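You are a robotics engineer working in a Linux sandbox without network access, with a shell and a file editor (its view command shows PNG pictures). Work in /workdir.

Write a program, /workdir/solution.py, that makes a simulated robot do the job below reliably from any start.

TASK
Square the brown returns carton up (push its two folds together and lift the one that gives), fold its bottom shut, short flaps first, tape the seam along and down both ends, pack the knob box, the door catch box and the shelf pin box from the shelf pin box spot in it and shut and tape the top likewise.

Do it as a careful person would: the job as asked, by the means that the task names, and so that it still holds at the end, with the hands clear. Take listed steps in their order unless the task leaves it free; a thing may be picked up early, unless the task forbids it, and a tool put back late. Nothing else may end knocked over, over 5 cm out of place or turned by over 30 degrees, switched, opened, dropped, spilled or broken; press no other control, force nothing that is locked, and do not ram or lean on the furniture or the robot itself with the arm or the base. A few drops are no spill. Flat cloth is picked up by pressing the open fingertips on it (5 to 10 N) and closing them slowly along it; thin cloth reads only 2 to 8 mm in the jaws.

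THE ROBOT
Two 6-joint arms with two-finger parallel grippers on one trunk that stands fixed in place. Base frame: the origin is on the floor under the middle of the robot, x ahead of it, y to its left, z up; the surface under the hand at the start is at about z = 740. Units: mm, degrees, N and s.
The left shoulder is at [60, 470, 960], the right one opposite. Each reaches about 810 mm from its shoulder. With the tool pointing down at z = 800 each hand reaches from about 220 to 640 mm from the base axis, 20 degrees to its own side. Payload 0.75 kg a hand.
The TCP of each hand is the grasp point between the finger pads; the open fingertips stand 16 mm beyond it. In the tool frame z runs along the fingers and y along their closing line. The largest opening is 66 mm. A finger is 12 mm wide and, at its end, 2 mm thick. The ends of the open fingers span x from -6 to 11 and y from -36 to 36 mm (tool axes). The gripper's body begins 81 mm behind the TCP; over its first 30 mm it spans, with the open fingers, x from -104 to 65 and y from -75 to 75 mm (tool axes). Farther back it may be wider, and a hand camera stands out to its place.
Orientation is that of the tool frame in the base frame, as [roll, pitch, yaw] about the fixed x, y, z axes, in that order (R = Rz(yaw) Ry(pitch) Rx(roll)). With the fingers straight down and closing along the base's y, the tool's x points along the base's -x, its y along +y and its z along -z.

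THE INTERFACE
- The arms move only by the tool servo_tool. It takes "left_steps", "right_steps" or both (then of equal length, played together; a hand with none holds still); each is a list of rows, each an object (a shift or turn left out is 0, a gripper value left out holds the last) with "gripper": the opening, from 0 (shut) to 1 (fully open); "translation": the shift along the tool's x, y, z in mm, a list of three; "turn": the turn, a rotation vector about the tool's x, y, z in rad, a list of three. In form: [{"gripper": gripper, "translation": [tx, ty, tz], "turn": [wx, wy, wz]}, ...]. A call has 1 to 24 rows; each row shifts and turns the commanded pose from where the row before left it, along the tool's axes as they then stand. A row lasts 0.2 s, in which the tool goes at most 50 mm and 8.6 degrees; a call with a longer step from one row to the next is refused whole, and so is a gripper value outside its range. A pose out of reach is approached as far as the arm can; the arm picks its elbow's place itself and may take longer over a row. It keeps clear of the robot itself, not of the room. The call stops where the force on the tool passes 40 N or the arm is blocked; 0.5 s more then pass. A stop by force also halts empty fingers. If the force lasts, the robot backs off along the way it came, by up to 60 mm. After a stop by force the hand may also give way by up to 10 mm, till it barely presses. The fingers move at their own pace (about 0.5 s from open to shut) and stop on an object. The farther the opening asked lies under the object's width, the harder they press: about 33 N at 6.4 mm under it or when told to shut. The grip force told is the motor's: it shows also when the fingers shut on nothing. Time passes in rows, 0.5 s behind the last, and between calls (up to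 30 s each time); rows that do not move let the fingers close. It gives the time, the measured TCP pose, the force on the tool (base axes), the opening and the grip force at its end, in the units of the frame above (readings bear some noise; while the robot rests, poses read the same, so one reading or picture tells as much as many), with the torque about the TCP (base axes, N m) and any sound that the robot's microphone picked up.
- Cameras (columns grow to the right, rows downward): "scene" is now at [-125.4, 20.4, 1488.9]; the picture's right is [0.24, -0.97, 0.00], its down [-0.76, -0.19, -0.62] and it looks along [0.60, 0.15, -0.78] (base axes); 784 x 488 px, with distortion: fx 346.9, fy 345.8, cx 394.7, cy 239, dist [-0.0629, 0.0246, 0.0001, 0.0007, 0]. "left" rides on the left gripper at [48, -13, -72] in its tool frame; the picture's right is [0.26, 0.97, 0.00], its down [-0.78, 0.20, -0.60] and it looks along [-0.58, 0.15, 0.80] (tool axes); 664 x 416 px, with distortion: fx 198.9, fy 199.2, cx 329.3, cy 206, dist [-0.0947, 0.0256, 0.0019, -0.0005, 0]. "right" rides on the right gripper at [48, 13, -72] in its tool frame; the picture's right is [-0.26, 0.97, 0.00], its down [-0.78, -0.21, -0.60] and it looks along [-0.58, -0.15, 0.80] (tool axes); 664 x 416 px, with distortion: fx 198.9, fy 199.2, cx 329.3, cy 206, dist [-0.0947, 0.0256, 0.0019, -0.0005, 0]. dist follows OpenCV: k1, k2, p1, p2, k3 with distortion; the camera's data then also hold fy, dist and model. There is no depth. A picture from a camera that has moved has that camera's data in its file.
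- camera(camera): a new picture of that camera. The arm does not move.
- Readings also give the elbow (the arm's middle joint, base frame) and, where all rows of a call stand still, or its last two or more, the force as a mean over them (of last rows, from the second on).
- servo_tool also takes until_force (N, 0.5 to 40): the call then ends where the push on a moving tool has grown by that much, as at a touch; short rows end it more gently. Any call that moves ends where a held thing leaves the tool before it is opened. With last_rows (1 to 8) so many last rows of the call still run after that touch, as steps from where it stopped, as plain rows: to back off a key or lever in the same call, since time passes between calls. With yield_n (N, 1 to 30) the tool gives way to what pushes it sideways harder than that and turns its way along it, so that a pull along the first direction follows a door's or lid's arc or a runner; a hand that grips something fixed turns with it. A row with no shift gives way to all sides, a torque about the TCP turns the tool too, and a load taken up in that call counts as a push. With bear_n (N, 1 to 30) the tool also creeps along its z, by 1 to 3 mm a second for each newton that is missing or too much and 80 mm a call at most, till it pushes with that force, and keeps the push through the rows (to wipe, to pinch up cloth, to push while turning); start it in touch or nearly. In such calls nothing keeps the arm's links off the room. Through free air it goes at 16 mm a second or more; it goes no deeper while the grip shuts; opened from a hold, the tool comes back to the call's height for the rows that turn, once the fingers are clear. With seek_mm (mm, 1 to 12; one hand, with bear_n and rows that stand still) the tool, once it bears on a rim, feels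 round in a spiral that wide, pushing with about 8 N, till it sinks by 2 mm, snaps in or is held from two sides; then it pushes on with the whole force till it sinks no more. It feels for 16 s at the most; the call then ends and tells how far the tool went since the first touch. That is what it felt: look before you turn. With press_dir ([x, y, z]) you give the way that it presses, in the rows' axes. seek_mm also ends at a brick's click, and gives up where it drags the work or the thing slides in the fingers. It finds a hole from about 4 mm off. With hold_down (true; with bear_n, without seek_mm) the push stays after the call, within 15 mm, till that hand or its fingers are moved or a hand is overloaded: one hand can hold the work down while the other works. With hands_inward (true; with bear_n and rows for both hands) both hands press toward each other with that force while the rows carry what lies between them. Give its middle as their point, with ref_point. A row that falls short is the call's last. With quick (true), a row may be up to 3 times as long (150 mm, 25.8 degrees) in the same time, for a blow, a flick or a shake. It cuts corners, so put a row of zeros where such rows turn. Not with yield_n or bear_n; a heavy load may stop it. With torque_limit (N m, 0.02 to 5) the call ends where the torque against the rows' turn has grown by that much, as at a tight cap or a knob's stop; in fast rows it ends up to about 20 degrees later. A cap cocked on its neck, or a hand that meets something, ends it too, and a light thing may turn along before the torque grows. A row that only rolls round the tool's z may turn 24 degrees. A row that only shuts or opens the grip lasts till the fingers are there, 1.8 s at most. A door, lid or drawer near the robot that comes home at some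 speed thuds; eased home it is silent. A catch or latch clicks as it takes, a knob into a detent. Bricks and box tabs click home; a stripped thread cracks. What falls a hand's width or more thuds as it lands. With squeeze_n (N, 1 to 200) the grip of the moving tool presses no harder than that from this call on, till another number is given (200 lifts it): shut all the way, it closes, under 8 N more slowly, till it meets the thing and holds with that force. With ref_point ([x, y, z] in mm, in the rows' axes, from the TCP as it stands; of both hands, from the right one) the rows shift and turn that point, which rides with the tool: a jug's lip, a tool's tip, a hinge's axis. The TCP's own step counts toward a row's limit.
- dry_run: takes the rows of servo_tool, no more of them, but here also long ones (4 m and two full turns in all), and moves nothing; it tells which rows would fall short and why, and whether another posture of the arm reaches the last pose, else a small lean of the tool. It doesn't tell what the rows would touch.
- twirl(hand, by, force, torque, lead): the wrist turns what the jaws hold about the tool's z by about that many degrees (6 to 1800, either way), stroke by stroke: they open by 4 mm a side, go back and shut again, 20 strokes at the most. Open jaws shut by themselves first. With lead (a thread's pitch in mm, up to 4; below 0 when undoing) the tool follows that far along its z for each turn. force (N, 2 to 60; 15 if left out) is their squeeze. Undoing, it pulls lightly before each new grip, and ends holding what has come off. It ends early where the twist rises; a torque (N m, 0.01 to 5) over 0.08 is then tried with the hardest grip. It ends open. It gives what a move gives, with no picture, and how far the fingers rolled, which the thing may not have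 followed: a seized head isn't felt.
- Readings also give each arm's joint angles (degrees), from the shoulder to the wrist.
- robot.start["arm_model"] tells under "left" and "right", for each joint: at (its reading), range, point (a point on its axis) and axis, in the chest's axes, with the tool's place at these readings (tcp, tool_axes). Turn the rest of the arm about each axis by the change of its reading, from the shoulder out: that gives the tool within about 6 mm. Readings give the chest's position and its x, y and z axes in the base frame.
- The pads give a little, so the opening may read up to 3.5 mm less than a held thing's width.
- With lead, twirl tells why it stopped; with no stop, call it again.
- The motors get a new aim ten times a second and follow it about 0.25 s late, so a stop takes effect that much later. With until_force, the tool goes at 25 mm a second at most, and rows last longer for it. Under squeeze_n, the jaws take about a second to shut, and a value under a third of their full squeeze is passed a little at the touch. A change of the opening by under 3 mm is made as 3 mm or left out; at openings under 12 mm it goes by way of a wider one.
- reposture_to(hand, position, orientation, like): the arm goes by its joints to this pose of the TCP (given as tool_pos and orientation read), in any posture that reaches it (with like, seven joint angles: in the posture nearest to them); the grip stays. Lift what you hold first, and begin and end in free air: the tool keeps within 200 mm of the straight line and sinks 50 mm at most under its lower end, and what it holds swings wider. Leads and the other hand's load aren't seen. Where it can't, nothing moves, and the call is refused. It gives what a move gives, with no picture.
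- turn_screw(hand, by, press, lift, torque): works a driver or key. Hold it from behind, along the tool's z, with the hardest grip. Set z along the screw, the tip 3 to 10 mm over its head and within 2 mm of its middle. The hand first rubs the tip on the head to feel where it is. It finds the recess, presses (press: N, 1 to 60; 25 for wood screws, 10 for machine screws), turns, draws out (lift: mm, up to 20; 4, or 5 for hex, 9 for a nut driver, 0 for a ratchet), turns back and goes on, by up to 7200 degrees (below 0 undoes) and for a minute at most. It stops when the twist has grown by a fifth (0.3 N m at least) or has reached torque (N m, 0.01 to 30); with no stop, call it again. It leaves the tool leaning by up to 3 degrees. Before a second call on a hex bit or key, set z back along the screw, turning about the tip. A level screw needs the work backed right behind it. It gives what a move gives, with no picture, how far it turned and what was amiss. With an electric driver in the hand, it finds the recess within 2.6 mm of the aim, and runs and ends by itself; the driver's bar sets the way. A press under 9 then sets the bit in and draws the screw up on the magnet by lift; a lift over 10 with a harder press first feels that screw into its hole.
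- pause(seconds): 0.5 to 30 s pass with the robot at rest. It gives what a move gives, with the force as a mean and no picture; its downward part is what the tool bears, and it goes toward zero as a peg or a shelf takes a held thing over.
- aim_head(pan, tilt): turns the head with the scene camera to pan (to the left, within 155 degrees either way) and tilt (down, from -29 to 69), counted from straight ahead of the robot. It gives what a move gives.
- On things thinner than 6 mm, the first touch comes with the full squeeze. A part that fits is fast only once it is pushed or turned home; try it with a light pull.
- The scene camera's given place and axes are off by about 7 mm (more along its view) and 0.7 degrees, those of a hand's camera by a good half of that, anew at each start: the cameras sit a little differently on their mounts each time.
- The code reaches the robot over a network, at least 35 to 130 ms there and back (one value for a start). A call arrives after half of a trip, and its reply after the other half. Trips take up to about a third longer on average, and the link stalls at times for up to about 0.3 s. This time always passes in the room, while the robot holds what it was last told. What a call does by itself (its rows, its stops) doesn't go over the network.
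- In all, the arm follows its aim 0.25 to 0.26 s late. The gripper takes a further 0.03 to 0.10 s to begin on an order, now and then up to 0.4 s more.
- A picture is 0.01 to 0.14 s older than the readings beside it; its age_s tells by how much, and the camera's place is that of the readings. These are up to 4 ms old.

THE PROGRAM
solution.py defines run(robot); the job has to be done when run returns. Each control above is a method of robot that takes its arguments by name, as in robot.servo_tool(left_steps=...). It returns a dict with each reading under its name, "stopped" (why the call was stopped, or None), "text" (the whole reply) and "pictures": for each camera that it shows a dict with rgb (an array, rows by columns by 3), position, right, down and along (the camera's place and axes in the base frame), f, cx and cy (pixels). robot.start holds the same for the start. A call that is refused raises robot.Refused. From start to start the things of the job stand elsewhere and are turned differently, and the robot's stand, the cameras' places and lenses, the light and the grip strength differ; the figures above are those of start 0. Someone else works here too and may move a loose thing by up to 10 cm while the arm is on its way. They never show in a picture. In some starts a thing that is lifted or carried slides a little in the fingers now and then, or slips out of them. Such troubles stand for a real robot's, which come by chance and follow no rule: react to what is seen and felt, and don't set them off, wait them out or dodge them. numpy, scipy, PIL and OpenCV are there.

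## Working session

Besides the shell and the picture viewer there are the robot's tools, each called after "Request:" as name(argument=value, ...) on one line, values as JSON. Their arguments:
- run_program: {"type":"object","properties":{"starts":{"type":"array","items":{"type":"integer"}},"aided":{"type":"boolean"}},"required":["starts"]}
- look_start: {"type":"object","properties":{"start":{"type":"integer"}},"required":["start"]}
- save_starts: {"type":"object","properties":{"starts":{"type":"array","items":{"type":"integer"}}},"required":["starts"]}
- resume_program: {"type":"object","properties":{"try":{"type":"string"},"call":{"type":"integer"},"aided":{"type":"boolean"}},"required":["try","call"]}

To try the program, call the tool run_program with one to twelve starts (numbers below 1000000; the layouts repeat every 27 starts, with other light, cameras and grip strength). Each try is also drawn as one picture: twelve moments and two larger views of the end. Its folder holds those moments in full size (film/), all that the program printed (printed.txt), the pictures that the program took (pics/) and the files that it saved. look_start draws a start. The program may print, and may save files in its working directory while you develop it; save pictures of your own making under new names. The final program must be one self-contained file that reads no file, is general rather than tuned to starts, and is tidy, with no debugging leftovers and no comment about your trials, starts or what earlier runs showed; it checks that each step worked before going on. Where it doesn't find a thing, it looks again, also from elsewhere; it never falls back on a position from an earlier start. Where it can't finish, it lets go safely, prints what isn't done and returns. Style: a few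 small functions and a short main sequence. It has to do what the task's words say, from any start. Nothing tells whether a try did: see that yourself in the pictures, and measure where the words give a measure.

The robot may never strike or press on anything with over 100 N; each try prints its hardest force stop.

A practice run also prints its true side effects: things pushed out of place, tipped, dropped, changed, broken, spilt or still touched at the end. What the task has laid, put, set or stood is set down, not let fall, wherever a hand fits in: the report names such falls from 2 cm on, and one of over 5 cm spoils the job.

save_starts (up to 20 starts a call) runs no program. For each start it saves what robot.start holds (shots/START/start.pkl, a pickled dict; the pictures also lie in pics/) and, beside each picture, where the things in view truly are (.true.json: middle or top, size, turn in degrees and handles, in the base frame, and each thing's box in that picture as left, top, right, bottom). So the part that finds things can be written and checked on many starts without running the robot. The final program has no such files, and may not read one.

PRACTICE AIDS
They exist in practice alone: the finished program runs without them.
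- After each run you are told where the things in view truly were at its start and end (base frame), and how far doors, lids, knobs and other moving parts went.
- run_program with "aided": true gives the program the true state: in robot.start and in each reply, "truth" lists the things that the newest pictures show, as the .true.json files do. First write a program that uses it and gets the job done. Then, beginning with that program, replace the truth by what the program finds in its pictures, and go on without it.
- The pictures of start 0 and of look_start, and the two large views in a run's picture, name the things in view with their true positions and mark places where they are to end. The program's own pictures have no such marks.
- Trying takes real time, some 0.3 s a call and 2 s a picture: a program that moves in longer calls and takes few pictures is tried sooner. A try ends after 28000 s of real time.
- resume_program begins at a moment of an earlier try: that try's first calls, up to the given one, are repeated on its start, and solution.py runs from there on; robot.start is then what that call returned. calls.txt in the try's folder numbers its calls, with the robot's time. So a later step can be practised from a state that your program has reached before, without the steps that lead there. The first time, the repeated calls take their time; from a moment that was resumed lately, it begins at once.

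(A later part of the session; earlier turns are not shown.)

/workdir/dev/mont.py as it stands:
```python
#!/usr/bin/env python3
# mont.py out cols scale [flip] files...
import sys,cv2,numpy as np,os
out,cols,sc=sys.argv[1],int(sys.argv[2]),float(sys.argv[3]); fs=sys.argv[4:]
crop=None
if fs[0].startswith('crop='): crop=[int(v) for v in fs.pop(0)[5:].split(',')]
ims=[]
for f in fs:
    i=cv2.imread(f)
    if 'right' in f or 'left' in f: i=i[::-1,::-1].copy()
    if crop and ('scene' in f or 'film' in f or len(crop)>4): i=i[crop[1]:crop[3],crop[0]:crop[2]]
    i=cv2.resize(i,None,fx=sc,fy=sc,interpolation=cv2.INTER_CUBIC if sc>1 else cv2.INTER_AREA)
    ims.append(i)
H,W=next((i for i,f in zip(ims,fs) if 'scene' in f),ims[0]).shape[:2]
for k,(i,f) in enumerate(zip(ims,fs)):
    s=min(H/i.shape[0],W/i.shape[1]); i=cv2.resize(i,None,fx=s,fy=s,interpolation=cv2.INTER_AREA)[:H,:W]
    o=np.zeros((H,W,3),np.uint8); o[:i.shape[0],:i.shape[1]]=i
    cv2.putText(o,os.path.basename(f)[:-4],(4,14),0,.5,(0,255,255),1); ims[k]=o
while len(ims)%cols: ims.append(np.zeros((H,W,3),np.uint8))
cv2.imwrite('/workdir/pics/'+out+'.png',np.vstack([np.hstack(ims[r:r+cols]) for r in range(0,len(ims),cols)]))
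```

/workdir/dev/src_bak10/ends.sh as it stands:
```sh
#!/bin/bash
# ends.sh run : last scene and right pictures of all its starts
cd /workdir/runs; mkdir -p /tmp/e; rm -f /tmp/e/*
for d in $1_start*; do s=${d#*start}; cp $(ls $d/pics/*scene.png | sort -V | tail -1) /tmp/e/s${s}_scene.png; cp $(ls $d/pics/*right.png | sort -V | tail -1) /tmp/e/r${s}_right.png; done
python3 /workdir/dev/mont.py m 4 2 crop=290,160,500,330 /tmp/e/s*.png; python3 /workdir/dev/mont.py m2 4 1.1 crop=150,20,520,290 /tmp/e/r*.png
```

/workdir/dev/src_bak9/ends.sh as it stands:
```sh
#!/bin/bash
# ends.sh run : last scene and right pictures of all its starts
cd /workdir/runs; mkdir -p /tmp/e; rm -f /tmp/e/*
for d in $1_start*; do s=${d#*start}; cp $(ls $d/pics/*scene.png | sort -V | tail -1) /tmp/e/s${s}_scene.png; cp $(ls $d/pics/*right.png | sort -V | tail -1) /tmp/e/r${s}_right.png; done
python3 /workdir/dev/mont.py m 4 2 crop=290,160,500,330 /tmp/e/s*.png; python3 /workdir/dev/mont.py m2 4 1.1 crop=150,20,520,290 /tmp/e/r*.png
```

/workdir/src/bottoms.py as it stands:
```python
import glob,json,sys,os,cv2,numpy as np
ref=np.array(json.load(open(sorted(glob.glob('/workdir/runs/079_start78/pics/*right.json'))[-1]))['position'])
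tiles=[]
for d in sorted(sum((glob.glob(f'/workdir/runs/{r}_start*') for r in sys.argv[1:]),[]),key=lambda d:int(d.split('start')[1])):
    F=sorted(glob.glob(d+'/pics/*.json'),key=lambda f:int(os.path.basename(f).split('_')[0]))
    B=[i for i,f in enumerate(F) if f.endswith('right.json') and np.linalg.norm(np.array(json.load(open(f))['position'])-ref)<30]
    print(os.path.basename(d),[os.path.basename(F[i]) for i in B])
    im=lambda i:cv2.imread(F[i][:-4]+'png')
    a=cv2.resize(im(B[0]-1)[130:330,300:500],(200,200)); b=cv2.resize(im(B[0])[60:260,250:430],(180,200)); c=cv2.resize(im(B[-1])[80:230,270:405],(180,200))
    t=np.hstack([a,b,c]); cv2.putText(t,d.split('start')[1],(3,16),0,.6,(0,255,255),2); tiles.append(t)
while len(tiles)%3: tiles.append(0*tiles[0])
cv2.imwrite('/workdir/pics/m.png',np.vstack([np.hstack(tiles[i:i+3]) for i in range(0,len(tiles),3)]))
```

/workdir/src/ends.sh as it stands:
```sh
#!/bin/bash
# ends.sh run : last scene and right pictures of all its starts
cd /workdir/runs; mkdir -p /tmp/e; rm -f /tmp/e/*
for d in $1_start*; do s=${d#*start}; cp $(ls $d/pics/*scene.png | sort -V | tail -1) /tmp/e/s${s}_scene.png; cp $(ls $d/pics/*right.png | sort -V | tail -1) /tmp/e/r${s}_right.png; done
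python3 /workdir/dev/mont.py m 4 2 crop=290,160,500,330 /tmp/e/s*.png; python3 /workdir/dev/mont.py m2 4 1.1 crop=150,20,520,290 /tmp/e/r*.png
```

View /workdir/pics/m.png

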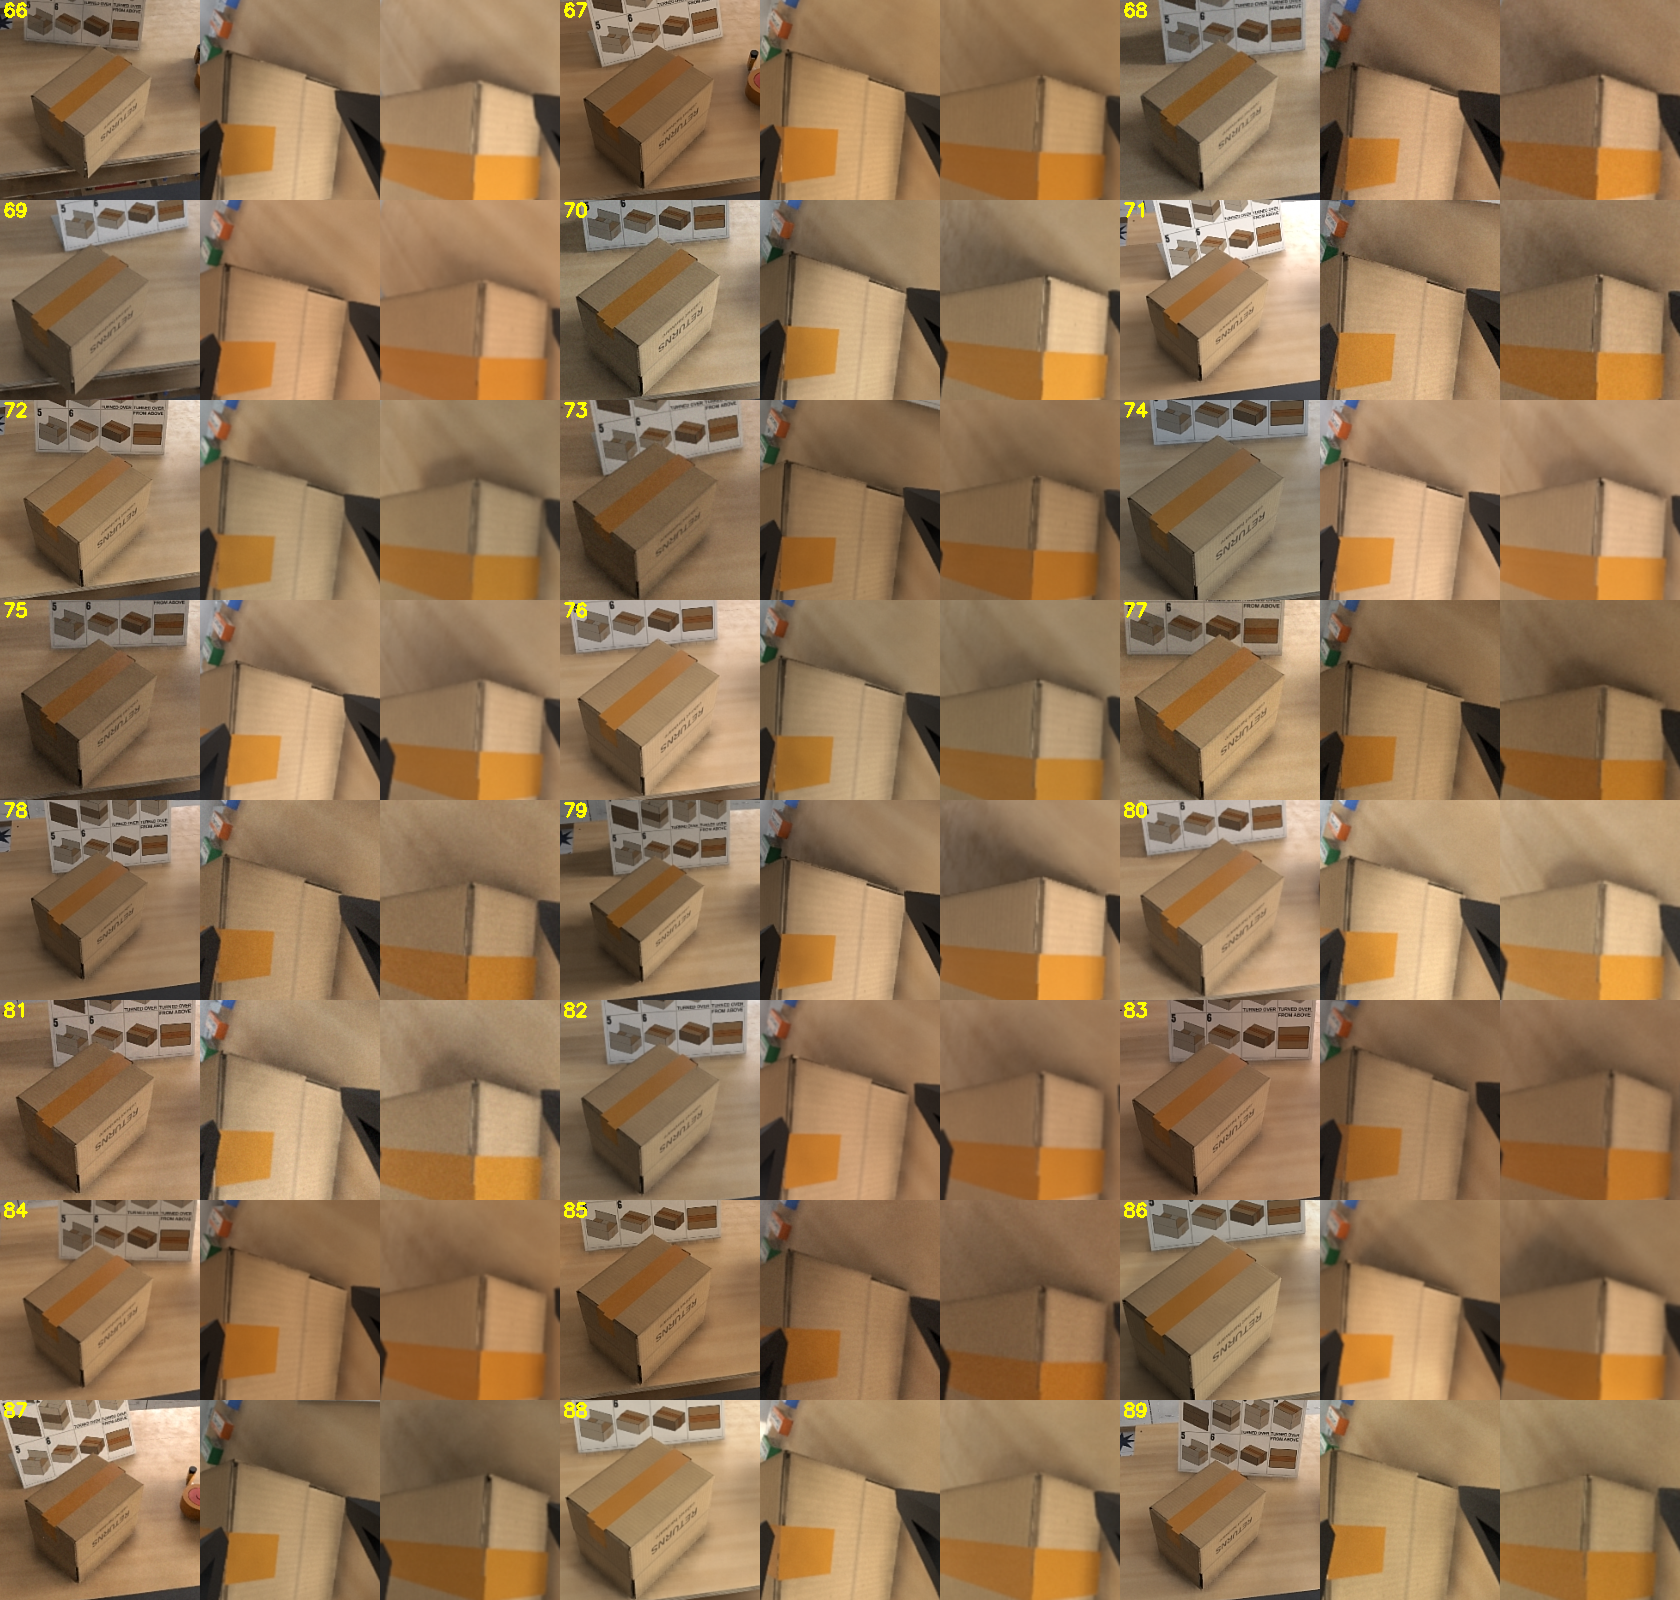

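Request:
run_program(starts=[90,91,92,93,94,95,96,97,98,99,100,101])

```text
start 90: the program ran to its end; ended at 1612 s after 446 calls; force stops 0; side effects: none; picture: runs/080_start90/film.png
truly, at the start (base frame, mm): brown returns carton middle [460.0, -105.0, 742.0], turned -90.0 degrees; knob box middle [350.0, 120.0, 759.0], turned -84.0 degrees; brown returns carton inside top [415.0, -105.0, 828.0], turned -90.0 degrees; door catch box middle [450.0, 185.0, 755.0], turned -39.0 degrees; shelf pin box middle [570.0, 120.0, 757.0], turned -81.0 degrees; brown returns carton front bottom flap middle [366.0, -105.0, 742.0], turned to 0.0 degrees (shut 90.0, open 0.0); brown returns carton left bottom flap middle [370.0, -70.0, 749.0], turned to 0.0 degrees (shut 90.0, open 0.0); brown returns carton back bottom flap middle [366.0, -275.0, 752.0], turned to 0.0 degrees (shut 90.0, open 0.0); brown returns carton left wall middle [460.0, -70.0, 749.0], turned to 2.0 degrees (shut 90.0, open 0.0); brown returns carton right bottom flap middle [370.0, -310.0, 745.0], turned to -0.0 degrees (shut 90.0, open 0.0); brown returns carton back wall middle [460.0, -275.0, 752.0], turned to 178.0 degrees (shut 90.0, open 0.0); brown returns carton left top flap middle [550.0, -70.0, 749.0], turned to 0.0 degrees (shut 90.0, open 0.0); brown returns carton front top flap middle [554.0, -105.0, 742.0], turned to 0.0 degrees (shut 90.0, open 0.0); brown returns carton back top flap middle [554.0, -275.0, 752.0], turned to 0.0 degrees (shut 90.0, open 0.0)
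truly, at the end (base frame, mm): brown returns carton middle [469.0, -18.0, 792.0], turned -50.0 degrees; knob box middle [434.0, -55.0, 766.0], turned -52.0 degrees; brown returns carton inside top [403.0, -74.0, 748.0], turned -50.0 degrees; door catch box middle [373.0, -100.0, 762.0], turned -51.0 degrees; shelf pin box middle [420.0, -65.0, 802.0], turned 40.0 degrees; red tape gun middle [479.0, -541.0, 769.0], turned 13.0 degrees
truly, parts that move: brown returns carton front bottom flap turns from 90 (shut) to 0 (open) degrees: 0 at the start, 0 to 90.3 on the way, 90 at the end; brown returns carton left bottom flap turns from 90 (shut) to 0 (open) degrees: 0 at the start, 0 to 149.7 on the way, 89.7 at the end; brown returns carton back bottom flap turns from 90 (shut) to 0 (open) degrees: 0 at the start, 0 to 90.3 on the way, 90 at the end; brown returns carton left wall turns from 90 (shut) to 0 (open) degrees: 2 at the start, 2 to 135 on the way, 87.7 at the end; brown returns carton right bottom flap turns from 90 (shut) to 0 (open) degrees: -0 at the start, -0 to 149.6 on the way, 89.7 at the end; brown returns carton back wall turns from 90 (shut) to 0 (open) degrees: 178 at the start, 45 to 178 on the way, 92.3 at the end; brown returns carton left top flap turns from 90 (shut) to 0 (open) degrees: 0 at the start, 0 to 149.5 on the way, 91 at the end; brown returns carton front top flap turns from 90 (shut) to 0 (open) degrees: 0 at the start, -53.5 to 90.3 on the way, 90.3 at the end
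The carton is packed and taped.

start 91: the program ran to its end; ended at 1606 s after 443 calls; force stops 0; side effects: none; picture: runs/080_start91/film.png
truly, at the start (base frame, mm): knob box middle [312.0, 173.0, 759.0], turned -85.0 degrees; brown returns carton inside top [369.0, -115.0, 828.0], turned -89.0 degrees; door catch box middle [429.0, 119.0, 755.0], turned -105.0 degrees; shelf pin box middle [548.0, 80.0, 757.0], turned -56.0 degrees; brown returns carton left bottom flap middle [324.0, -80.0, 749.0], turned to 0.0 degrees (shut 90.0, open 0.0); brown returns carton front bottom flap middle [320.0, -116.0, 742.0], turned to 0.0 degrees (shut 90.0, open 0.0); brown returns carton left wall middle [414.0, -79.0, 749.0], turned to 2.0 degrees (shut 90.0, open 0.0); brown returns carton back bottom flap middle [322.0, -285.0, 752.0], turned to 0.0 degrees (shut 90.0, open 0.0); brown returns carton back wall middle [416.0, -284.0, 752.0], turned to 178.0 degrees (shut 90.0, open 0.0); brown returns carton left top flap middle [504.0, -78.0, 749.0], turned to 0.0 degrees (shut 90.0, open 0.0); brown returns carton front top flap middle [508.0, -113.0, 742.0], turned to 0.0 degrees (shut 90.0, open 0.0); brown returns carton back top flap middle [510.0, -283.0, 752.0], turned to 0.0 degrees (shut 90.0, open 0.0)
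truly, at the end (base frame, mm): brown returns carton middle [471.0, -19.0, 792.0], turned -49.0 degrees; knob box middle [435.0, -54.0, 766.0], turned -51.0 degrees; brown returns carton inside top [406.0, -76.0, 748.0], turned -49.0 degrees; door catch box middle [379.0, -103.0, 762.0], turned -51.0 degrees; shelf pin box middle [423.0, -64.0, 802.0], turned 40.0 degrees; red tape gun middle [433.0, -499.0, 769.0], turned 16.0 degrees
truly, parts that move: brown returns carton left bottom flap turns from 90 (shut) to 0 (open) degrees: 0 at the start, 0 to 149.9 on the way, 89.7 at the end; brown returns carton front bottom flap turns from 90 (shut) to 0 (open) degrees: 0 at the start, 0 to 90.3 on the way, 90 at the end; brown returns carton left wall turns from 90 (shut) to 0 (open) degrees: 2 at the start, 2 to 135 on the way, 88.1 at the end; brown returns carton back bottom flap turns from 90 (shut) to 0 (open) degrees: 0 at the start, 0 to 90.3 on the way, 90 at the end; brown returns carton back wall turns from 90 (shut) to 0 (open) degrees: 178 at the start, 45 to 178 on the way, 91.9 at the end; brown returns carton left top flap turns from 90 (shut) to 0 (open) degrees: 0 at the start, 0 to 149.4 on the way, 91.2 at the end; brown returns carton front top flap turns from 90 (shut) to 0 (open) degrees: 0 at the start, -55.7 to 90.4 on the way, 90.3 at the end; brown returns carton back top flap turns from 90 (shut) to 0 (open) degrees: 0 at the start, -60.3 to 90.3 on the way, 90.2 at the end
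The carton is packed and taped.

start 92: the program ran to its end; ended at 1579 s after 443 calls; force stops 0; side effects: none; picture: runs/080_start92/film.png
truly, at the start (base frame, mm): knob box middle [344.0, 145.0, 759.0], turned -151.0 degrees; brown returns carton inside top [396.0, -139.0, 828.0], turned -95.0 degrees; door catch box middle [466.0, 154.0, 755.0], turned 107.0 degrees; shelf pin box middle [571.0, 124.0, 757.0], turned -115.0 degrees; brown returns carton back wall middle [427.0, -312.0, 752.0], turned to 178.0 degrees (shut 90.0, open 0.0); brown returns carton back bottom flap middle [334.0, -305.0, 752.0], turned to 0.0 degrees (shut 90.0, open 0.0); brown returns carton front bottom flap middle [347.0, -136.0, 742.0], turned to 0.0 degrees (shut 90.0, open 0.0); brown returns carton left wall middle [444.0, -108.0, 749.0], turned to 2.0 degrees (shut 90.0, open 0.0); brown returns carton left bottom flap middle [354.0, -101.0, 749.0], turned to 0.0 degrees (shut 90.0, open 0.0); brown returns carton right bottom flap middle [335.0, -340.0, 745.0], turned to -0.0 degrees (shut 90.0, open 0.0); brown returns carton back top flap middle [521.0, -320.0, 752.0], turned to 0.0 degrees (shut 90.0, open 0.0); brown returns carton front top flap middle [534.0, -150.0, 742.0], turned to 0.0 degrees (shut 90.0, open 0.0); brown returns carton left top flap middle [533.0, -115.0, 749.0], turned to 0.0 degrees (shut 90.0, open 0.0); red tape gun middle [490.0, -526.0, 769.0], turned 24.0 degrees
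truly, at the end (base frame, mm): brown returns carton middle [473.0, -17.0, 792.0], turned -49.0 degrees; knob box middle [442.0, -53.0, 766.0], turned 130.0 degrees; brown returns carton inside top [408.0, -75.0, 748.0], turned -49.0 degrees; door catch box middle [382.0, -100.0, 762.0], turned 130.0 degrees; shelf pin box middle [428.0, -63.0, 802.0], turned 40.0 degrees; red tape gun middle [488.0, -522.0, 769.0], turned 28.0 degrees
truly, parts that move: brown returns carton back wall turns from 90 (shut) to 0 (open) degrees: 178 at the start, 45 to 178 on the way, 91.9 at the end; brown returns carton back bottom flap turns from 90 (shut) to 0 (open) degrees: 0 at the start, 0 to 90.4 on the way, 90 at the end; brown returns carton front bottom flap turns from 90 (shut) to 0 (open) degrees: 0 at the start, 0 to 90.3 on the way, 90 at the end; brown returns carton left wall turns from 90 (shut) to 0 (open) degrees: 2 at the start, 2 to 135 on the way, 88.1 at the end; brown returns carton left bottom flap turns from 90 (shut) to 0 (open) degrees: 0 at the start, 0 to 149.8 on the way, 89.7 at the end; brown returns carton right bottom flap turns from 90 (shut) to 0 (open) degrees: -0 at the start, -0 to 149.8 on the way, 89.7 at the end; brown returns carton back top flap turns from 90 (shut) to 0 (open) degrees: 0 at the start, -59 to 90.3 on the way, 90.2 at the end; brown returns carton front top flap turns from 90 (shut) to 0 (open) degrees: 0 at the start, -61.8 to 90.4 on the way, 90.3 at the end
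The carton is packed and taped.

start 93: the program ran to its end; ended at 1756 s after 499 calls; force stops 0; side effects: none; picture: runs/080_start93/film.png
truly, at the start (base frame, mm): knob box middle [369.0, 119.0, 759.0], turned -108.0 degrees; brown returns carton inside top [465.0, -126.0, 828.0], turned -91.0 degrees; door catch box middle [542.0, 178.0, 755.0], turned 82.0 degrees; shelf pin box middle [648.0, 104.0, 757.0], turned -84.0 degrees; brown returns carton left bottom flap middle [420.0, -90.0, 749.0], turned to 0.0 degrees (shut 90.0, open 0.0); brown returns carton front bottom flap middle [416.0, -125.0, 742.0], turned to 0.0 degrees (shut 90.0, open 0.0); brown returns carton back bottom flap middle [412.0, -295.0, 752.0], turned to 0.0 degrees (shut 90.0, open 0.0); brown returns carton left wall middle [510.0, -92.0, 749.0], turned to 2.0 degrees (shut 90.0, open 0.0); brown returns carton right bottom flap middle [416.0, -330.0, 745.0], turned to -0.0 degrees (shut 90.0, open 0.0); brown returns carton back wall middle [506.0, -297.0, 752.0], turned to 178.0 degrees (shut 90.0, open 0.0); brown returns carton left top flap middle [600.0, -94.0, 749.0], turned to 0.0 degrees (shut 90.0, open 0.0); brown returns carton front top flap middle [603.0, -129.0, 742.0], turned to 0.0 degrees (shut 90.0, open 0.0); brown returns carton back top flap middle [600.0, -299.0, 752.0], turned to 0.0 degrees (shut 90.0, open 0.0)
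truly, at the end (base frame, mm): brown returns carton middle [469.0, -20.0, 792.0], turned -49.0 degrees; knob box middle [433.0, -53.0, 766.0], turned -50.0 degrees; brown returns carton inside top [404.0, -77.0, 748.0], turned -49.0 degrees; door catch box middle [376.0, -102.0, 762.0], turned 131.0 degrees; shelf pin box middle [419.0, -62.0, 802.0], turned 40.0 degrees; red tape gun middle [523.0, -488.0, 769.0], turned 33.0 degrees
truly, parts that move: brown returns carton left bottom flap turns from 90 (shut) to 0 (open) degrees: 0 at the start, 0 to 149.6 on the way, 89.7 at the end; brown returns carton front bottom flap turns from 90 (shut) to 0 (open) degrees: 0 at the start, -0.6 to 90.3 on the way, 90 at the end; brown returns carton back bottom flap turns from 90 (shut) to 0 (open) degrees: 0 at the start, 0 to 90.4 on the way, 90 at the end; brown returns carton left wall turns from 90 (shut) to 0 (open) degrees: 2 at the start, 2 to 135 on the way, 88.4 at the end; brown returns carton right bottom flap turns from 90 (shut) to 0 (open) degrees: -0 at the start, -0 to 149.6 on the way, 89.7 at the end; brown returns carton back wall turns from 90 (shut) to 0 (open) degrees: 178 at the start, 45 to 178 on the way, 91.6 at the end; brown returns carton left top flap turns from 90 (shut) to 0 (open) degrees: 0 at the start, 0 to 149.9 on the way, 91.7 at the end; brown returns carton front top flap turns from 90 (shut) to 0 (open) degrees: 0 at the start, -56.4 to 90.4 on the way, 90.3 at the end
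make room on the table: stopped in row 7 (left hand): the held thing left the tool; the commanded pose is now the measured one
pack the knob box: the knob box has been moved
The carton is packed and taped.

start 94: the program ran to its end; ended at 1682 s after 483 calls; force stops 0; side effects: none; picture: runs/080_start94/film.png
truly, at the start (base frame, mm): knob box middle [349.0, 160.0, 759.0], turned 163.0 degrees; brown returns carton inside top [413.0, -74.0, 828.0], turned -79.0 degrees; door catch box middle [478.0, 165.0, 755.0], turned 88.0 degrees; shelf pin box middle [585.0, 170.0, 757.0], turned -103.0 degrees; brown returns carton left bottom flap middle [362.0, -49.0, 749.0], turned to 0.0 degrees (shut 90.0, open 0.0); brown returns carton front bottom flap middle [365.0, -84.0, 742.0], turned to 0.0 degrees (shut 90.0, open 0.0); brown returns carton left wall middle [450.0, -32.0, 749.0], turned to 2.0 degrees (shut 90.0, open 0.0); brown returns carton back bottom flap middle [397.0, -251.0, 752.0], turned to 0.0 degrees (shut 90.0, open 0.0); brown returns carton back wall middle [489.0, -233.0, 752.0], turned to 178.0 degrees (shut 90.0, open 0.0); brown returns carton left top flap middle [538.0, -14.0, 749.0], turned to 0.0 degrees (shut 90.0, open 0.0); brown returns carton front top flap middle [549.0, -48.0, 742.0], turned to 0.0 degrees (shut 90.0, open 0.0)
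truly, at the end (base frame, mm): brown returns carton middle [473.0, -26.0, 792.0], turned -50.0 degrees; knob box middle [438.0, -60.0, 766.0], turned 125.0 degrees; brown returns carton inside top [406.0, -81.0, 748.0], turned -50.0 degrees; door catch box middle [383.0, -110.0, 762.0], turned 129.0 degrees; shelf pin box middle [424.0, -74.0, 802.0], turned 39.0 degrees; red tape gun middle [492.0, -444.0, 769.0], turned 31.0 degrees
truly, parts that move: brown returns carton left bottom flap turns from 90 (shut) to 0 (open) degrees: 0 at the start, 0 to 149.9 on the way, 89.7 at the end; brown returns carton front bottom flap turns from 90 (shut) to 0 (open) degrees: 0 at the start, 0 to 90.3 on the way, 90 at the end; brown returns carton left wall turns from 90 (shut) to 0 (open) degrees: 2 at the start, 2 to 135 on the way, 87.9 at the end; brown returns carton back bottom flap turns from 90 (shut) to 0 (open) degrees: 0 at the start, 0 to 90.3 on the way, 90 at the end; brown returns carton back wall turns from 90 (shut) to 0 (open) degrees: 178 at the start, 45 to 178 on the way, 92.1 at the end; brown returns carton left top flap turns from 90 (shut) to 0 (open) degrees: 0 at the start, 0 to 150.1 on the way, 91.4 at the end; brown returns carton front top flap turns from 90 (shut) to 0 (open) degrees: 0 at the start, -58.6 to 90.4 on the way, 90.3 at the end; brown returns carton back top flap turns from 90 (shut) to 0 (open) degrees: 0 at the start, -62.2 to 90.3 on the way, 90.2 at the end
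pack the knob box: stopped in row 4 (left hand): the held thing left the tool; the commanded pose is now the measured one
The carton is packed and taped.

start 95: the program ran to its end; ended at 1632 s after 470 calls; force stops 0; side effects: none; picture: runs/080_start95/film.png
truly, at the start (base frame, mm): brown returns carton middle [410.0, -105.0, 742.0], turned -90.0 degrees; knob box middle [293.0, 165.0, 759.0], turned -70.0 degrees; brown returns carton inside top [365.0, -105.0, 828.0], turned -90.0 degrees; door catch box middle [382.0, 142.0, 755.0], turned 76.0 degrees; shelf pin box middle [520.0, 120.0, 757.0], turned -81.0 degrees; brown returns carton front bottom flap middle [316.0, -105.0, 742.0], turned to 0.0 degrees (shut 90.0, open 0.0); brown returns carton left bottom flap middle [320.0, -70.0, 749.0], turned to 0.0 degrees (shut 90.0, open 0.0); brown returns carton left wall middle [410.0, -70.0, 749.0], turned to 2.0 degrees (shut 90.0, open 0.0); brown returns carton back bottom flap middle [316.0, -275.0, 752.0], turned to 0.0 degrees (shut 90.0, open 0.0); brown returns carton back wall middle [410.0, -275.0, 752.0], turned to 178.0 degrees (shut 90.0, open 0.0); brown returns carton left top flap middle [500.0, -70.0, 749.0], turned to 0.0 degrees (shut 90.0, open 0.0); brown returns carton front top flap middle [504.0, -105.0, 742.0], turned to 0.0 degrees (shut 90.0, open 0.0); brown returns carton back top flap middle [504.0, -275.0, 752.0], turned to 0.0 degrees (shut 90.0, open 0.0)
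truly, at the end (base frame, mm): brown returns carton middle [469.0, -13.0, 792.0], turned -49.0 degrees; knob box middle [433.0, -50.0, 766.0], turned -51.0 degrees; brown returns carton inside top [404.0, -69.0, 748.0], turned -49.0 degrees; door catch box middle [378.0, -98.0, 762.0], turned 131.0 degrees; shelf pin box middle [424.0, -59.0, 802.0], turned 40.0 degrees; red tape gun middle [431.0, -551.0, 769.0], turned 11.0 degrees
truly, parts that move: brown returns carton front bottom flap turns from 90 (shut) to 0 (open) degrees: 0 at the start, 0 to 90.3 on the way, 90 at the end; brown returns carton left bottom flap turns from 90 (shut) to 0 (open) degrees: 0 at the start, 0 to 150 on the way, 89.7 at the end; brown returns carton left wall turns from 90 (shut) to 0 (open) degrees: 2 at the start, 2 to 135 on the way, 88.1 at the end; brown returns carton back bottom flap turns from 90 (shut) to 0 (open) degrees: 0 at the start, 0 to 90.4 on the way, 90 at the end; brown returns carton back wall turns from 90 (shut) to 0 (open) degrees: 178 at the start, 45 to 178 on the way, 91.9 at the end; brown returns carton left top flap turns from 90 (shut) to 0 (open) degrees: 0 at the start, 0 to 149.9 on the way, 91.9 at the end; brown returns carton front top flap turns from 90 (shut) to 0 (open) degrees: 0 at the start, -55.9 to 90.4 on the way, 90.3 at the end; brown returns carton back top flap turns from 90 (shut) to 0 (open) degrees: 0 at the start, -60.9 to 90.3 on the way, 90.2 at the end
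pack the knob box: stopped in row 1 (left hand): the held thing left the tool; the commanded pose is now the measured one
The carton is packed and taped.

start 96: the program ran to its end; ended at 1692 s after 465 calls; force stops 0; side effects: none; picture: runs/080_start96/film.png
truly, at the start (base frame, mm): knob box middle [396.0, 165.0, 759.0], turned -78.0 degrees; brown returns carton inside top [418.0, -78.0, 828.0], turned -81.0 degrees; door catch box middle [519.0, 165.0, 755.0], turned -113.0 degrees; shelf pin box middle [617.0, 92.0, 757.0], turned -57.0 degrees; brown returns carton back bottom flap middle [397.0, -254.0, 752.0], turned to 0.0 degrees (shut 90.0, open 0.0); brown returns carton front bottom flap middle [370.0, -86.0, 742.0], turned to 0.0 degrees (shut 90.0, open 0.0); brown returns carton back wall middle [490.0, -239.0, 752.0], turned to 178.0 degrees (shut 90.0, open 0.0); brown returns carton left bottom flap middle [368.0, -51.0, 749.0], turned to 0.0 degrees (shut 90.0, open 0.0); brown returns carton left wall middle [457.0, -36.0, 749.0], turned to 2.0 degrees (shut 90.0, open 0.0); brown returns carton back top flap middle [582.0, -224.0, 752.0], turned to 0.0 degrees (shut 90.0, open 0.0); brown returns carton front top flap middle [555.0, -56.0, 742.0], turned to 0.0 degrees (shut 90.0, open 0.0); brown returns carton left top flap middle [546.0, -22.0, 749.0], turned to 0.0 degrees (shut 90.0, open 0.0)
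truly, at the end (base frame, mm): brown returns carton middle [468.0, -20.0, 792.0], turned -49.0 degrees; knob box middle [432.0, -54.0, 766.0], turned -51.0 degrees; brown returns carton inside top [402.0, -76.0, 748.0], turned -49.0 degrees; door catch box middle [378.0, -106.0, 762.0], turned -50.0 degrees; shelf pin box middle [421.0, -62.0, 802.0], turned 40.0 degrees; red tape gun middle [559.0, -576.0, 769.0], turned 19.0 degrees
truly, parts that move: brown returns carton back bottom flap turns from 90 (shut) to 0 (open) degrees: 0 at the start, 0 to 90.3 on the way, 90 at the end; brown returns carton front bottom flap turns from 90 (shut) to 0 (open) degrees: 0 at the start, 0 to 90.3 on the way, 90 at the end; brown returns carton back wall turns from 90 (shut) to 0 (open) degrees: 178 at the start, 45 to 178 on the way, 91.8 at the end; brown returns carton left bottom flap turns from 90 (shut) to 0 (open) degrees: 0 at the start, 0 to 149.8 on the way, 89.7 at the end; brown returns carton left wall turns from 90 (shut) to 0 (open) degrees: 2 at the start, 2 to 135 on the way, 88.2 at the end; brown returns carton back top flap turns from 90 (shut) to 0 (open) degrees: 0 at the start, -63.3 to 90.3 on the way, 90.2 at the end; brown returns carton front top flap turns from 90 (shut) to 0 (open) degrees: 0 at the start, -57.9 to 90.4 on the way, 90.3 at the end; brown returns carton left top flap turns from 90 (shut) to 0 (open) degrees: 0 at the start, 0 to 149.6 on the way, 91.2 at the end
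make room on the table: the knob box has been moved
The carton is packed and taped.

start 97: the program ran to its end; ended at 1579 s after 447 calls; force stops 0; side effects: none; picture: runs/080_start97/film.png
truly, at the start (base frame, mm): brown returns carton middle [460.0, -55.0, 742.0], turned -90.0 degrees; knob box middle [342.0, 197.0, 759.0], turned 122.0 degrees; brown returns carton inside top [415.0, -55.0, 828.0], turned -90.0 degrees; door catch box middle [446.0, 149.0, 755.0], turned -100.0 degrees; shelf pin box middle [570.0, 170.0, 757.0], turned -81.0 degrees; brown returns carton back bottom flap middle [366.0, -225.0, 752.0], turned to 0.0 degrees (shut 90.0, open 0.0); brown returns carton front bottom flap middle [366.0, -55.0, 742.0], turned to 0.0 degrees (shut 90.0, open 0.0); brown returns carton left bottom flap middle [370.0, -20.0, 749.0], turned to 0.0 degrees (shut 90.0, open 0.0); brown returns carton back wall middle [460.0, -225.0, 752.0], turned to 178.0 degrees (shut 90.0, open 0.0); brown returns carton left wall middle [460.0, -20.0, 749.0], turned to 2.0 degrees (shut 90.0, open 0.0); brown returns carton back top flap middle [554.0, -225.0, 752.0], turned to 0.0 degrees (shut 90.0, open 0.0); brown returns carton front top flap middle [554.0, -55.0, 742.0], turned to 0.0 degrees (shut 90.0, open 0.0); brown returns carton left top flap middle [550.0, -20.0, 749.0], turned to 0.0 degrees (shut 90.0, open 0.0)
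truly, at the end (base frame, mm): brown returns carton middle [472.0, -22.0, 792.0], turned -51.0 degrees; knob box middle [432.0, -56.0, 766.0], turned 130.0 degrees; brown returns carton inside top [404.0, -76.0, 748.0], turned -51.0 degrees; door catch box middle [376.0, -102.0, 762.0], turned -52.0 degrees; shelf pin box middle [419.0, -62.0, 802.0], turned 38.0 degrees; red tape gun middle [470.0, -495.0, 769.0], turned 13.0 degrees
truly, parts that move: brown returns carton back bottom flap turns from 90 (shut) to 0 (open) degrees: 0 at the start, 0 to 90.4 on the way, 90 at the end; brown returns carton front bottom flap turns from 90 (shut) to 0 (open) degrees: 0 at the start, 0 to 90.3 on the way, 90 at the end; brown returns carton left bottom flap turns from 90 (shut) to 0 (open) degrees: 0 at the start, 0 to 150.2 on the way, 89.7 at the end; brown returns carton back wall turns from 90 (shut) to 0 (open) degrees: 178 at the start, 45 to 178 on the way, 91.4 at the end; brown returns carton left wall turns from 90 (shut) to 0 (open) degrees: 2 at the start, 2 to 135 on the way, 88.6 at the end; brown returns carton back top flap turns from 90 (shut) to 0 (open) degrees: 0 at the start, -60.7 to 90.3 on the way, 90.2 at the end; brown returns carton front top flap turns from 90 (shut) to 0 (open) degrees: 0 at the start, -56.3 to 90.4 on the way, 90.3 at the end; brown returns carton left top flap turns from 90 (shut) to 0 (open) degrees: 0 at the start, 0 to 150 on the way, 91.7 at the end
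The carton is packed and taped.

start 98: the program ran to its end; ended at 1820 s after 548 calls; force stops 0; side effects: none; picture: runs/080_start98/film.png
truly, at the start (base frame, mm): knob box middle [289.0, 156.0, 759.0], turned -92.0 degrees; brown returns carton inside top [405.0, -86.0, 828.0], turned -92.0 degrees; door catch box middle [440.0, 129.0, 755.0], turned -86.0 degrees; shelf pin box middle [557.0, 81.0, 757.0], turned -98.0 degrees; brown returns carton back bottom flap middle [349.0, -254.0, 752.0], turned to 0.0 degrees (shut 90.0, open 0.0); brown returns carton back wall middle [443.0, -258.0, 752.0], turned to 178.0 degrees (shut 90.0, open 0.0); brown returns carton front bottom flap middle [356.0, -84.0, 742.0], turned to 0.0 degrees (shut 90.0, open 0.0); brown returns carton left bottom flap middle [361.0, -49.0, 749.0], turned to 0.0 degrees (shut 90.0, open 0.0); brown returns carton left wall middle [451.0, -53.0, 749.0], turned to 2.0 degrees (shut 90.0, open 0.0); brown returns carton back top flap middle [537.0, -261.0, 752.0], turned to 0.0 degrees (shut 90.0, open 0.0); brown returns carton front top flap middle [544.0, -91.0, 742.0], turned to 0.0 degrees (shut 90.0, open 0.0); brown returns carton left top flap middle [541.0, -56.0, 749.0], turned to 0.0 degrees (shut 90.0, open 0.0); carton leaflet middle [775.0, -167.0, 873.0], turned -77.0 degrees
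truly, at the end (base frame, mm): brown returns carton middle [463.0, -24.0, 792.0], turned -49.0 degrees; knob box middle [433.0, -58.0, 766.0], turned -50.0 degrees; brown returns carton inside top [397.0, -82.0, 748.0], turned -49.0 degrees; door catch box middle [372.0, -106.0, 762.0], turned -49.0 degrees; shelf pin box middle [419.0, -68.0, 802.0], turned 40.0 degrees; red tape gun middle [466.0, -566.0, 769.0], turned -5.0 degrees
truly, parts that move: brown returns carton back bottom flap turns from 90 (shut) to 0 (open) degrees: 0 at the start, 0 to 90.4 on the way, 90 at the end; brown returns carton back wall turns from 90 (shut) to 0 (open) degrees: 178 at the start, 45 to 178 on the way, 91.8 at the end; brown returns carton front bottom flap turns from 90 (shut) to 0 (open) degrees: 0 at the start, -0.2 to 90.3 on the way, 90 at the end; brown returns carton left bottom flap turns from 90 (shut) to 0 (open) degrees: 0 at the start, -0.2 to 149.5 on the way, 89.7 at the end; brown returns carton left wall turns from 90 (shut) to 0 (open) degrees: 2 at the start, 2 to 135 on the way, 88.2 at the end; brown returns carton back top flap turns from 90 (shut) to 0 (open) degrees: 0 at the start, -63.2 to 90.3 on the way, 90.2 at the end; brown returns carton front top flap turns from 90 (shut) to 0 (open) degrees: 0 at the start, -60.6 to 90.4 on the way, 90.3 at the end; brown returns carton left top flap turns from 90 (shut) to 0 (open) degrees: 0 at the start, -0.2 to 149.7 on the way, 91.9 at the end
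pack the door catch box: stopped in row 4 (left hand): the held thing left the tool; the commanded pose is now the measured one
The carton is packed and taped.

start 99: the program ran to its end; ended at 1825 s after 532 calls; force stops 0; side effects: none; picture: runs/080_start99/film.png
truly, at the start (base frame, mm): knob box middle [335.0, 79.0, 759.0], turned 143.0 degrees; brown returns carton inside top [422.0, -110.0, 828.0], turned -110.0 degrees; door catch box middle [495.0, 199.0, 755.0], turned 59.0 degrees; shelf pin box middle [598.0, 79.0, 757.0], turned -80.0 degrees; brown returns carton back bottom flap middle [317.0, -252.0, 752.0], turned to 0.0 degrees (shut 90.0, open 0.0); brown returns carton back wall middle [405.0, -285.0, 752.0], turned to 178.0 degrees (shut 90.0, open 0.0); brown returns carton front bottom flap middle [376.0, -93.0, 742.0], turned to 0.0 degrees (shut 90.0, open 0.0); brown returns carton left bottom flap middle [392.0, -61.0, 749.0], turned to 0.0 degrees (shut 90.0, open 0.0); brown returns carton left wall middle [476.0, -93.0, 749.0], turned to 2.0 degrees (shut 90.0, open 0.0); brown returns carton back top flap middle [493.0, -317.0, 752.0], turned to 0.0 degrees (shut 90.0, open 0.0); brown returns carton front top flap middle [552.0, -158.0, 742.0], turned to 0.0 degrees (shut 90.0, open 0.0); brown returns carton left top flap middle [560.0, -124.0, 749.0], turned to 0.0 degrees (shut 90.0, open 0.0)
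truly, at the end (base frame, mm): brown returns carton middle [465.0, -14.0, 792.0], turned -48.0 degrees; knob box middle [430.0, -52.0, 766.0], turned 133.0 degrees; brown returns carton inside top [400.0, -71.0, 748.0], turned -48.0 degrees; door catch box middle [371.0, -97.0, 762.0], turned 131.0 degrees; shelf pin box middle [421.0, -59.0, 802.0], turned 41.0 degrees; red tape gun middle [509.0, -563.0, 769.0], turned 3.0 degrees
truly, parts that move: brown returns carton back bottom flap turns from 90 (shut) to 0 (open) degrees: 0 at the start, 0 to 90.3 on the way, 90 at the end; brown returns carton back wall turns from 90 (shut) to 0 (open) degrees: 178 at the start, 45 to 178 on the way, 91.8 at the end; brown returns carton front bottom flap turns from 90 (shut) to 0 (open) degrees: 0 at the start, 0 to 90.3 on the way, 90 at the end; brown returns carton left bottom flap turns from 90 (shut) to 0 (open) degrees: 0 at the start, 0 to 150 on the way, 89.7 at the end; brown returns carton left wall turns from 90 (shut) to 0 (open) degrees: 2 at the start, 2 to 135 on the way, 88.2 at the end; brown returns carton back top flap turns from 90 (shut) to 0 (open) degrees: 0 at the start, -61 to 90.4 on the way, 90.2 at the end; brown returns carton front top flap turns from 90 (shut) to 0 (open) degrees: 0 at the start, -57.2 to 90.4 on the way, 90.3 at the end; brown returns carton left top flap turns from 90 (shut) to 0 (open) degrees: 0 at the start, 0 to 150.1 on the way, 91.7 at the end
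pack the knob box: the knob box has been moved
The carton is packed and taped.

start 100: the program ran to its end; ended at 1627 s after 463 calls; force stops 0; side effects: none; picture: runs/080_start100/film.png
truly, at the start (base frame, mm): brown returns carton middle [376.0, -107.0, 742.0], turned -75.0 degrees; knob box middle [304.0, 119.0, 759.0], turned -134.0 degrees; brown returns carton inside top [333.0, -119.0, 828.0], turned -75.0 degrees; door catch box middle [398.0, 150.0, 755.0], turned -94.0 degrees; shelf pin box middle [523.0, 101.0, 757.0], turned -97.0 degrees; brown returns carton left bottom flap middle [280.0, -97.0, 749.0], turned to 0.0 degrees (shut 90.0, open 0.0); brown returns carton left wall middle [367.0, -73.0, 749.0], turned to 2.0 degrees (shut 90.0, open 0.0); brown returns carton front bottom flap middle [286.0, -132.0, 742.0], turned to 0.0 degrees (shut 90.0, open 0.0); brown returns carton left top flap middle [454.0, -49.0, 749.0], turned to 0.0 degrees (shut 90.0, open 0.0); brown returns carton back bottom flap middle [331.0, -295.0, 752.0], turned to 0.0 degrees (shut 90.0, open 0.0); brown returns carton back wall middle [421.0, -270.0, 752.0], turned to 178.0 degrees (shut 90.0, open 0.0); brown returns carton front top flap middle [467.0, -82.0, 742.0], turned to 0.0 degrees (shut 90.0, open 0.0); brown returns carton back top flap middle [512.0, -245.0, 752.0], turned to 0.0 degrees (shut 90.0, open 0.0)
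truly, at the end (base frame, mm): brown returns carton middle [465.0, -14.0, 792.0], turned -48.0 degrees; knob box middle [429.0, -46.0, 766.0], turned -50.0 degrees; brown returns carton inside top [400.0, -71.0, 748.0], turned -48.0 degrees; door catch box middle [374.0, -95.0, 762.0], turned -49.0 degrees; shelf pin box middle [419.0, -58.0, 802.0], turned 41.0 degrees; red tape gun middle [431.0, -508.0, 769.0], turned 39.0 degrees
truly, parts that move: brown returns carton left bottom flap turns from 90 (shut) to 0 (open) degrees: 0 at the start, 0 to 149.3 on the way, 89.7 at the end; brown returns carton left wall turns from 90 (shut) to 0 (open) degrees: 2 at the start, 2 to 135 on the way, 88.5 at the end; brown returns carton front bottom flap turns from 90 (shut) to 0 (open) degrees: 0 at the start, 0 to 90.3 on the way, 90 at the end; brown returns carton left top flap turns from 90 (shut) to 0 (open) degrees: 0 at the start, 0 to 149.7 on the way, 91.3 at the end; brown returns carton back bottom flap turns from 90 (shut) to 0 (open) degrees: 0 at the start, 0 to 90.4 on the way, 90 at the end; brown returns carton back wall turns from 90 (shut) to 0 (open) degrees: 178 at the start, 45 to 178 on the way, 91.5 at the end; brown returns carton front top flap turns from 90 (shut) to 0 (open) degrees: 0 at the start, -58.9 to 90.4 on the way, 90.3 at the end; brown returns carton back top flap turns from 90 (shut) to 0 (open) degrees: 0 at the start, -61.3 to 90.3 on the way, 90.2 at the end
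pack the shelf pin box: the shelf pin box has been moved
The carton is packed and taped.

start 101: the program ran to its end; ended at 1606 s after 447 calls; force stops 0; side effects: none; picture: runs/080_start101/film.png
truly, at the start (base frame, mm): knob box middle [360.0, 167.0, 759.0], turned 8.0 degrees; brown returns carton inside top [446.0, -69.0, 828.0], turned -74.0 degrees; door catch box middle [468.0, 165.0, 755.0], turned 58.0 degrees; shelf pin box middle [585.0, 160.0, 757.0], turned -92.0 degrees; brown returns carton left bottom flap middle [392.0, -47.0, 749.0], turned to 0.0 degrees (shut 90.0, open 0.0); brown returns carton front bottom flap middle [398.0, -82.0, 742.0], turned to 0.0 degrees (shut 90.0, open 0.0); brown returns carton back bottom flap middle [444.0, -246.0, 752.0], turned to 0.0 degrees (shut 90.0, open 0.0); brown returns carton left wall middle [479.0, -23.0, 749.0], turned to 2.0 degrees (shut 90.0, open 0.0); brown returns carton back wall middle [535.0, -220.0, 752.0], turned to 178.0 degrees (shut 90.0, open 0.0); brown returns carton left top flap middle [566.0, 2.0, 749.0], turned to 0.0 degrees (shut 90.0, open 0.0); brown returns carton front top flap middle [579.0, -31.0, 742.0], turned to 0.0 degrees (shut 90.0, open 0.0); brown returns carton back top flap middle [625.0, -195.0, 752.0], turned to 0.0 degrees (shut 90.0, open 0.0)
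truly, at the end (base frame, mm): brown returns carton middle [469.0, -22.0, 792.0], turned -50.0 degrees; knob box middle [431.0, -57.0, 766.0], turned -48.0 degrees; brown returns carton inside top [402.0, -78.0, 748.0], turned -50.0 degrees; door catch box middle [377.0, -105.0, 762.0], turned 129.0 degrees; shelf pin box middle [421.0, -68.0, 802.0], turned 39.0 degrees; red tape gun middle [499.0, -551.0, 769.0], turned -1.0 degrees
truly, parts that move: brown returns carton left bottom flap turns from 90 (shut) to 0 (open) degrees: 0 at the start, 0 to 150 on the way, 89.7 at the end; brown returns carton front bottom flap turns from 90 (shut) to 0 (open) degrees: 0 at the start, -0.7 to 90.3 on the way, 90 at the end; brown returns carton back bottom flap turns from 90 (shut) to 0 (open) degrees: 0 at the start, 0 to 90.4 on the way, 90 at the end; brown returns carton left wall turns from 90 (shut) to 0 (open) degrees: 2 at the start, 2 to 135 on the way, 88.4 at the end; brown returns carton back wall turns from 90 (shut) to 0 (open) degrees: 178 at the start, 45 to 178 on the way, 91.6 at the end; brown returns carton left top flap turns from 90 (shut) to 0 (open) degrees: 0 at the start, 0 to 149.9 on the way, 91.7 at the end; brown returns carton front top flap turns from 90 (shut) to 0 (open) degrees: 0 at the start, -64 to 90.4 on the way, 90.3 at the end; brown returns carton back top flap turns from 90 (shut) to 0 (open) degrees: 0 at the start, -60.8 to 90.3 on the way, 90.2 at the end
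The carton is packed and taped.
```

```bash
cd /workdir/src; ./ends.sh 080; cp ../pics/m.png ../pics/tops.png; python3 bottoms.py 080; cmp ../solution.py ../runs/080_start90/solution.py && echo same file
cd ../runs; echo "tries with a slip: $(grep -l 'held thing left' 07[89]_*/printed.txt 080_*/printed.txt | wc -l)"; grep -h 'held thing left' 07[89]_*/printed.txt 080_*/printed.txt | grep -o '(.* hand)' | sort | uniq -c; echo "tries with a moved box: $(grep -l 'has been moved' 07[89]_*/printed.txt 080_*/printed.txt | wc -l)"; cat 07[89]_*/printed.txt 080_*/printed.txt | grep -v 'held thing left\|has been moved' | sort | uniq -c; grep -n 'open(\|pickle\|truth\|import ' ../solution.py
```

```text
080_start90 ['266_right.json', '469_right.json']
080_start91 ['266_right.json', '466_right.json']
080_start92 ['267_right.json', '467_right.json']
080_start93 ['301_right.json', '522_right.json']
080_start94 ['274_right.json', '506_right.json']
080_start95 ['267_right.json', '493_right.json']
080_start96 ['295_right.json', '488_right.json']
080_start97 ['268_right.json', '471_right.json']
080_start98 ['331_right.json', '569_right.json']
080_start99 ['271_right.json', '559_right.json']
080_start100 ['267_right.json', '487_right.json']
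080_start101 ['270_right.json', '472_right.json']
same file
tries with a slip: 9
     10 (left hand)
      1 (right hand)
tries with a moved box: 8
     36 The carton is packed and taped.
7:from collections import namedtuple
8:from contextlib import suppress
9:from itertools import combinations
11:import cv2
12:import numpy as np
13:from scipy.optimize import least_squares
14:from scipy.spatial.transform import Rotation
```

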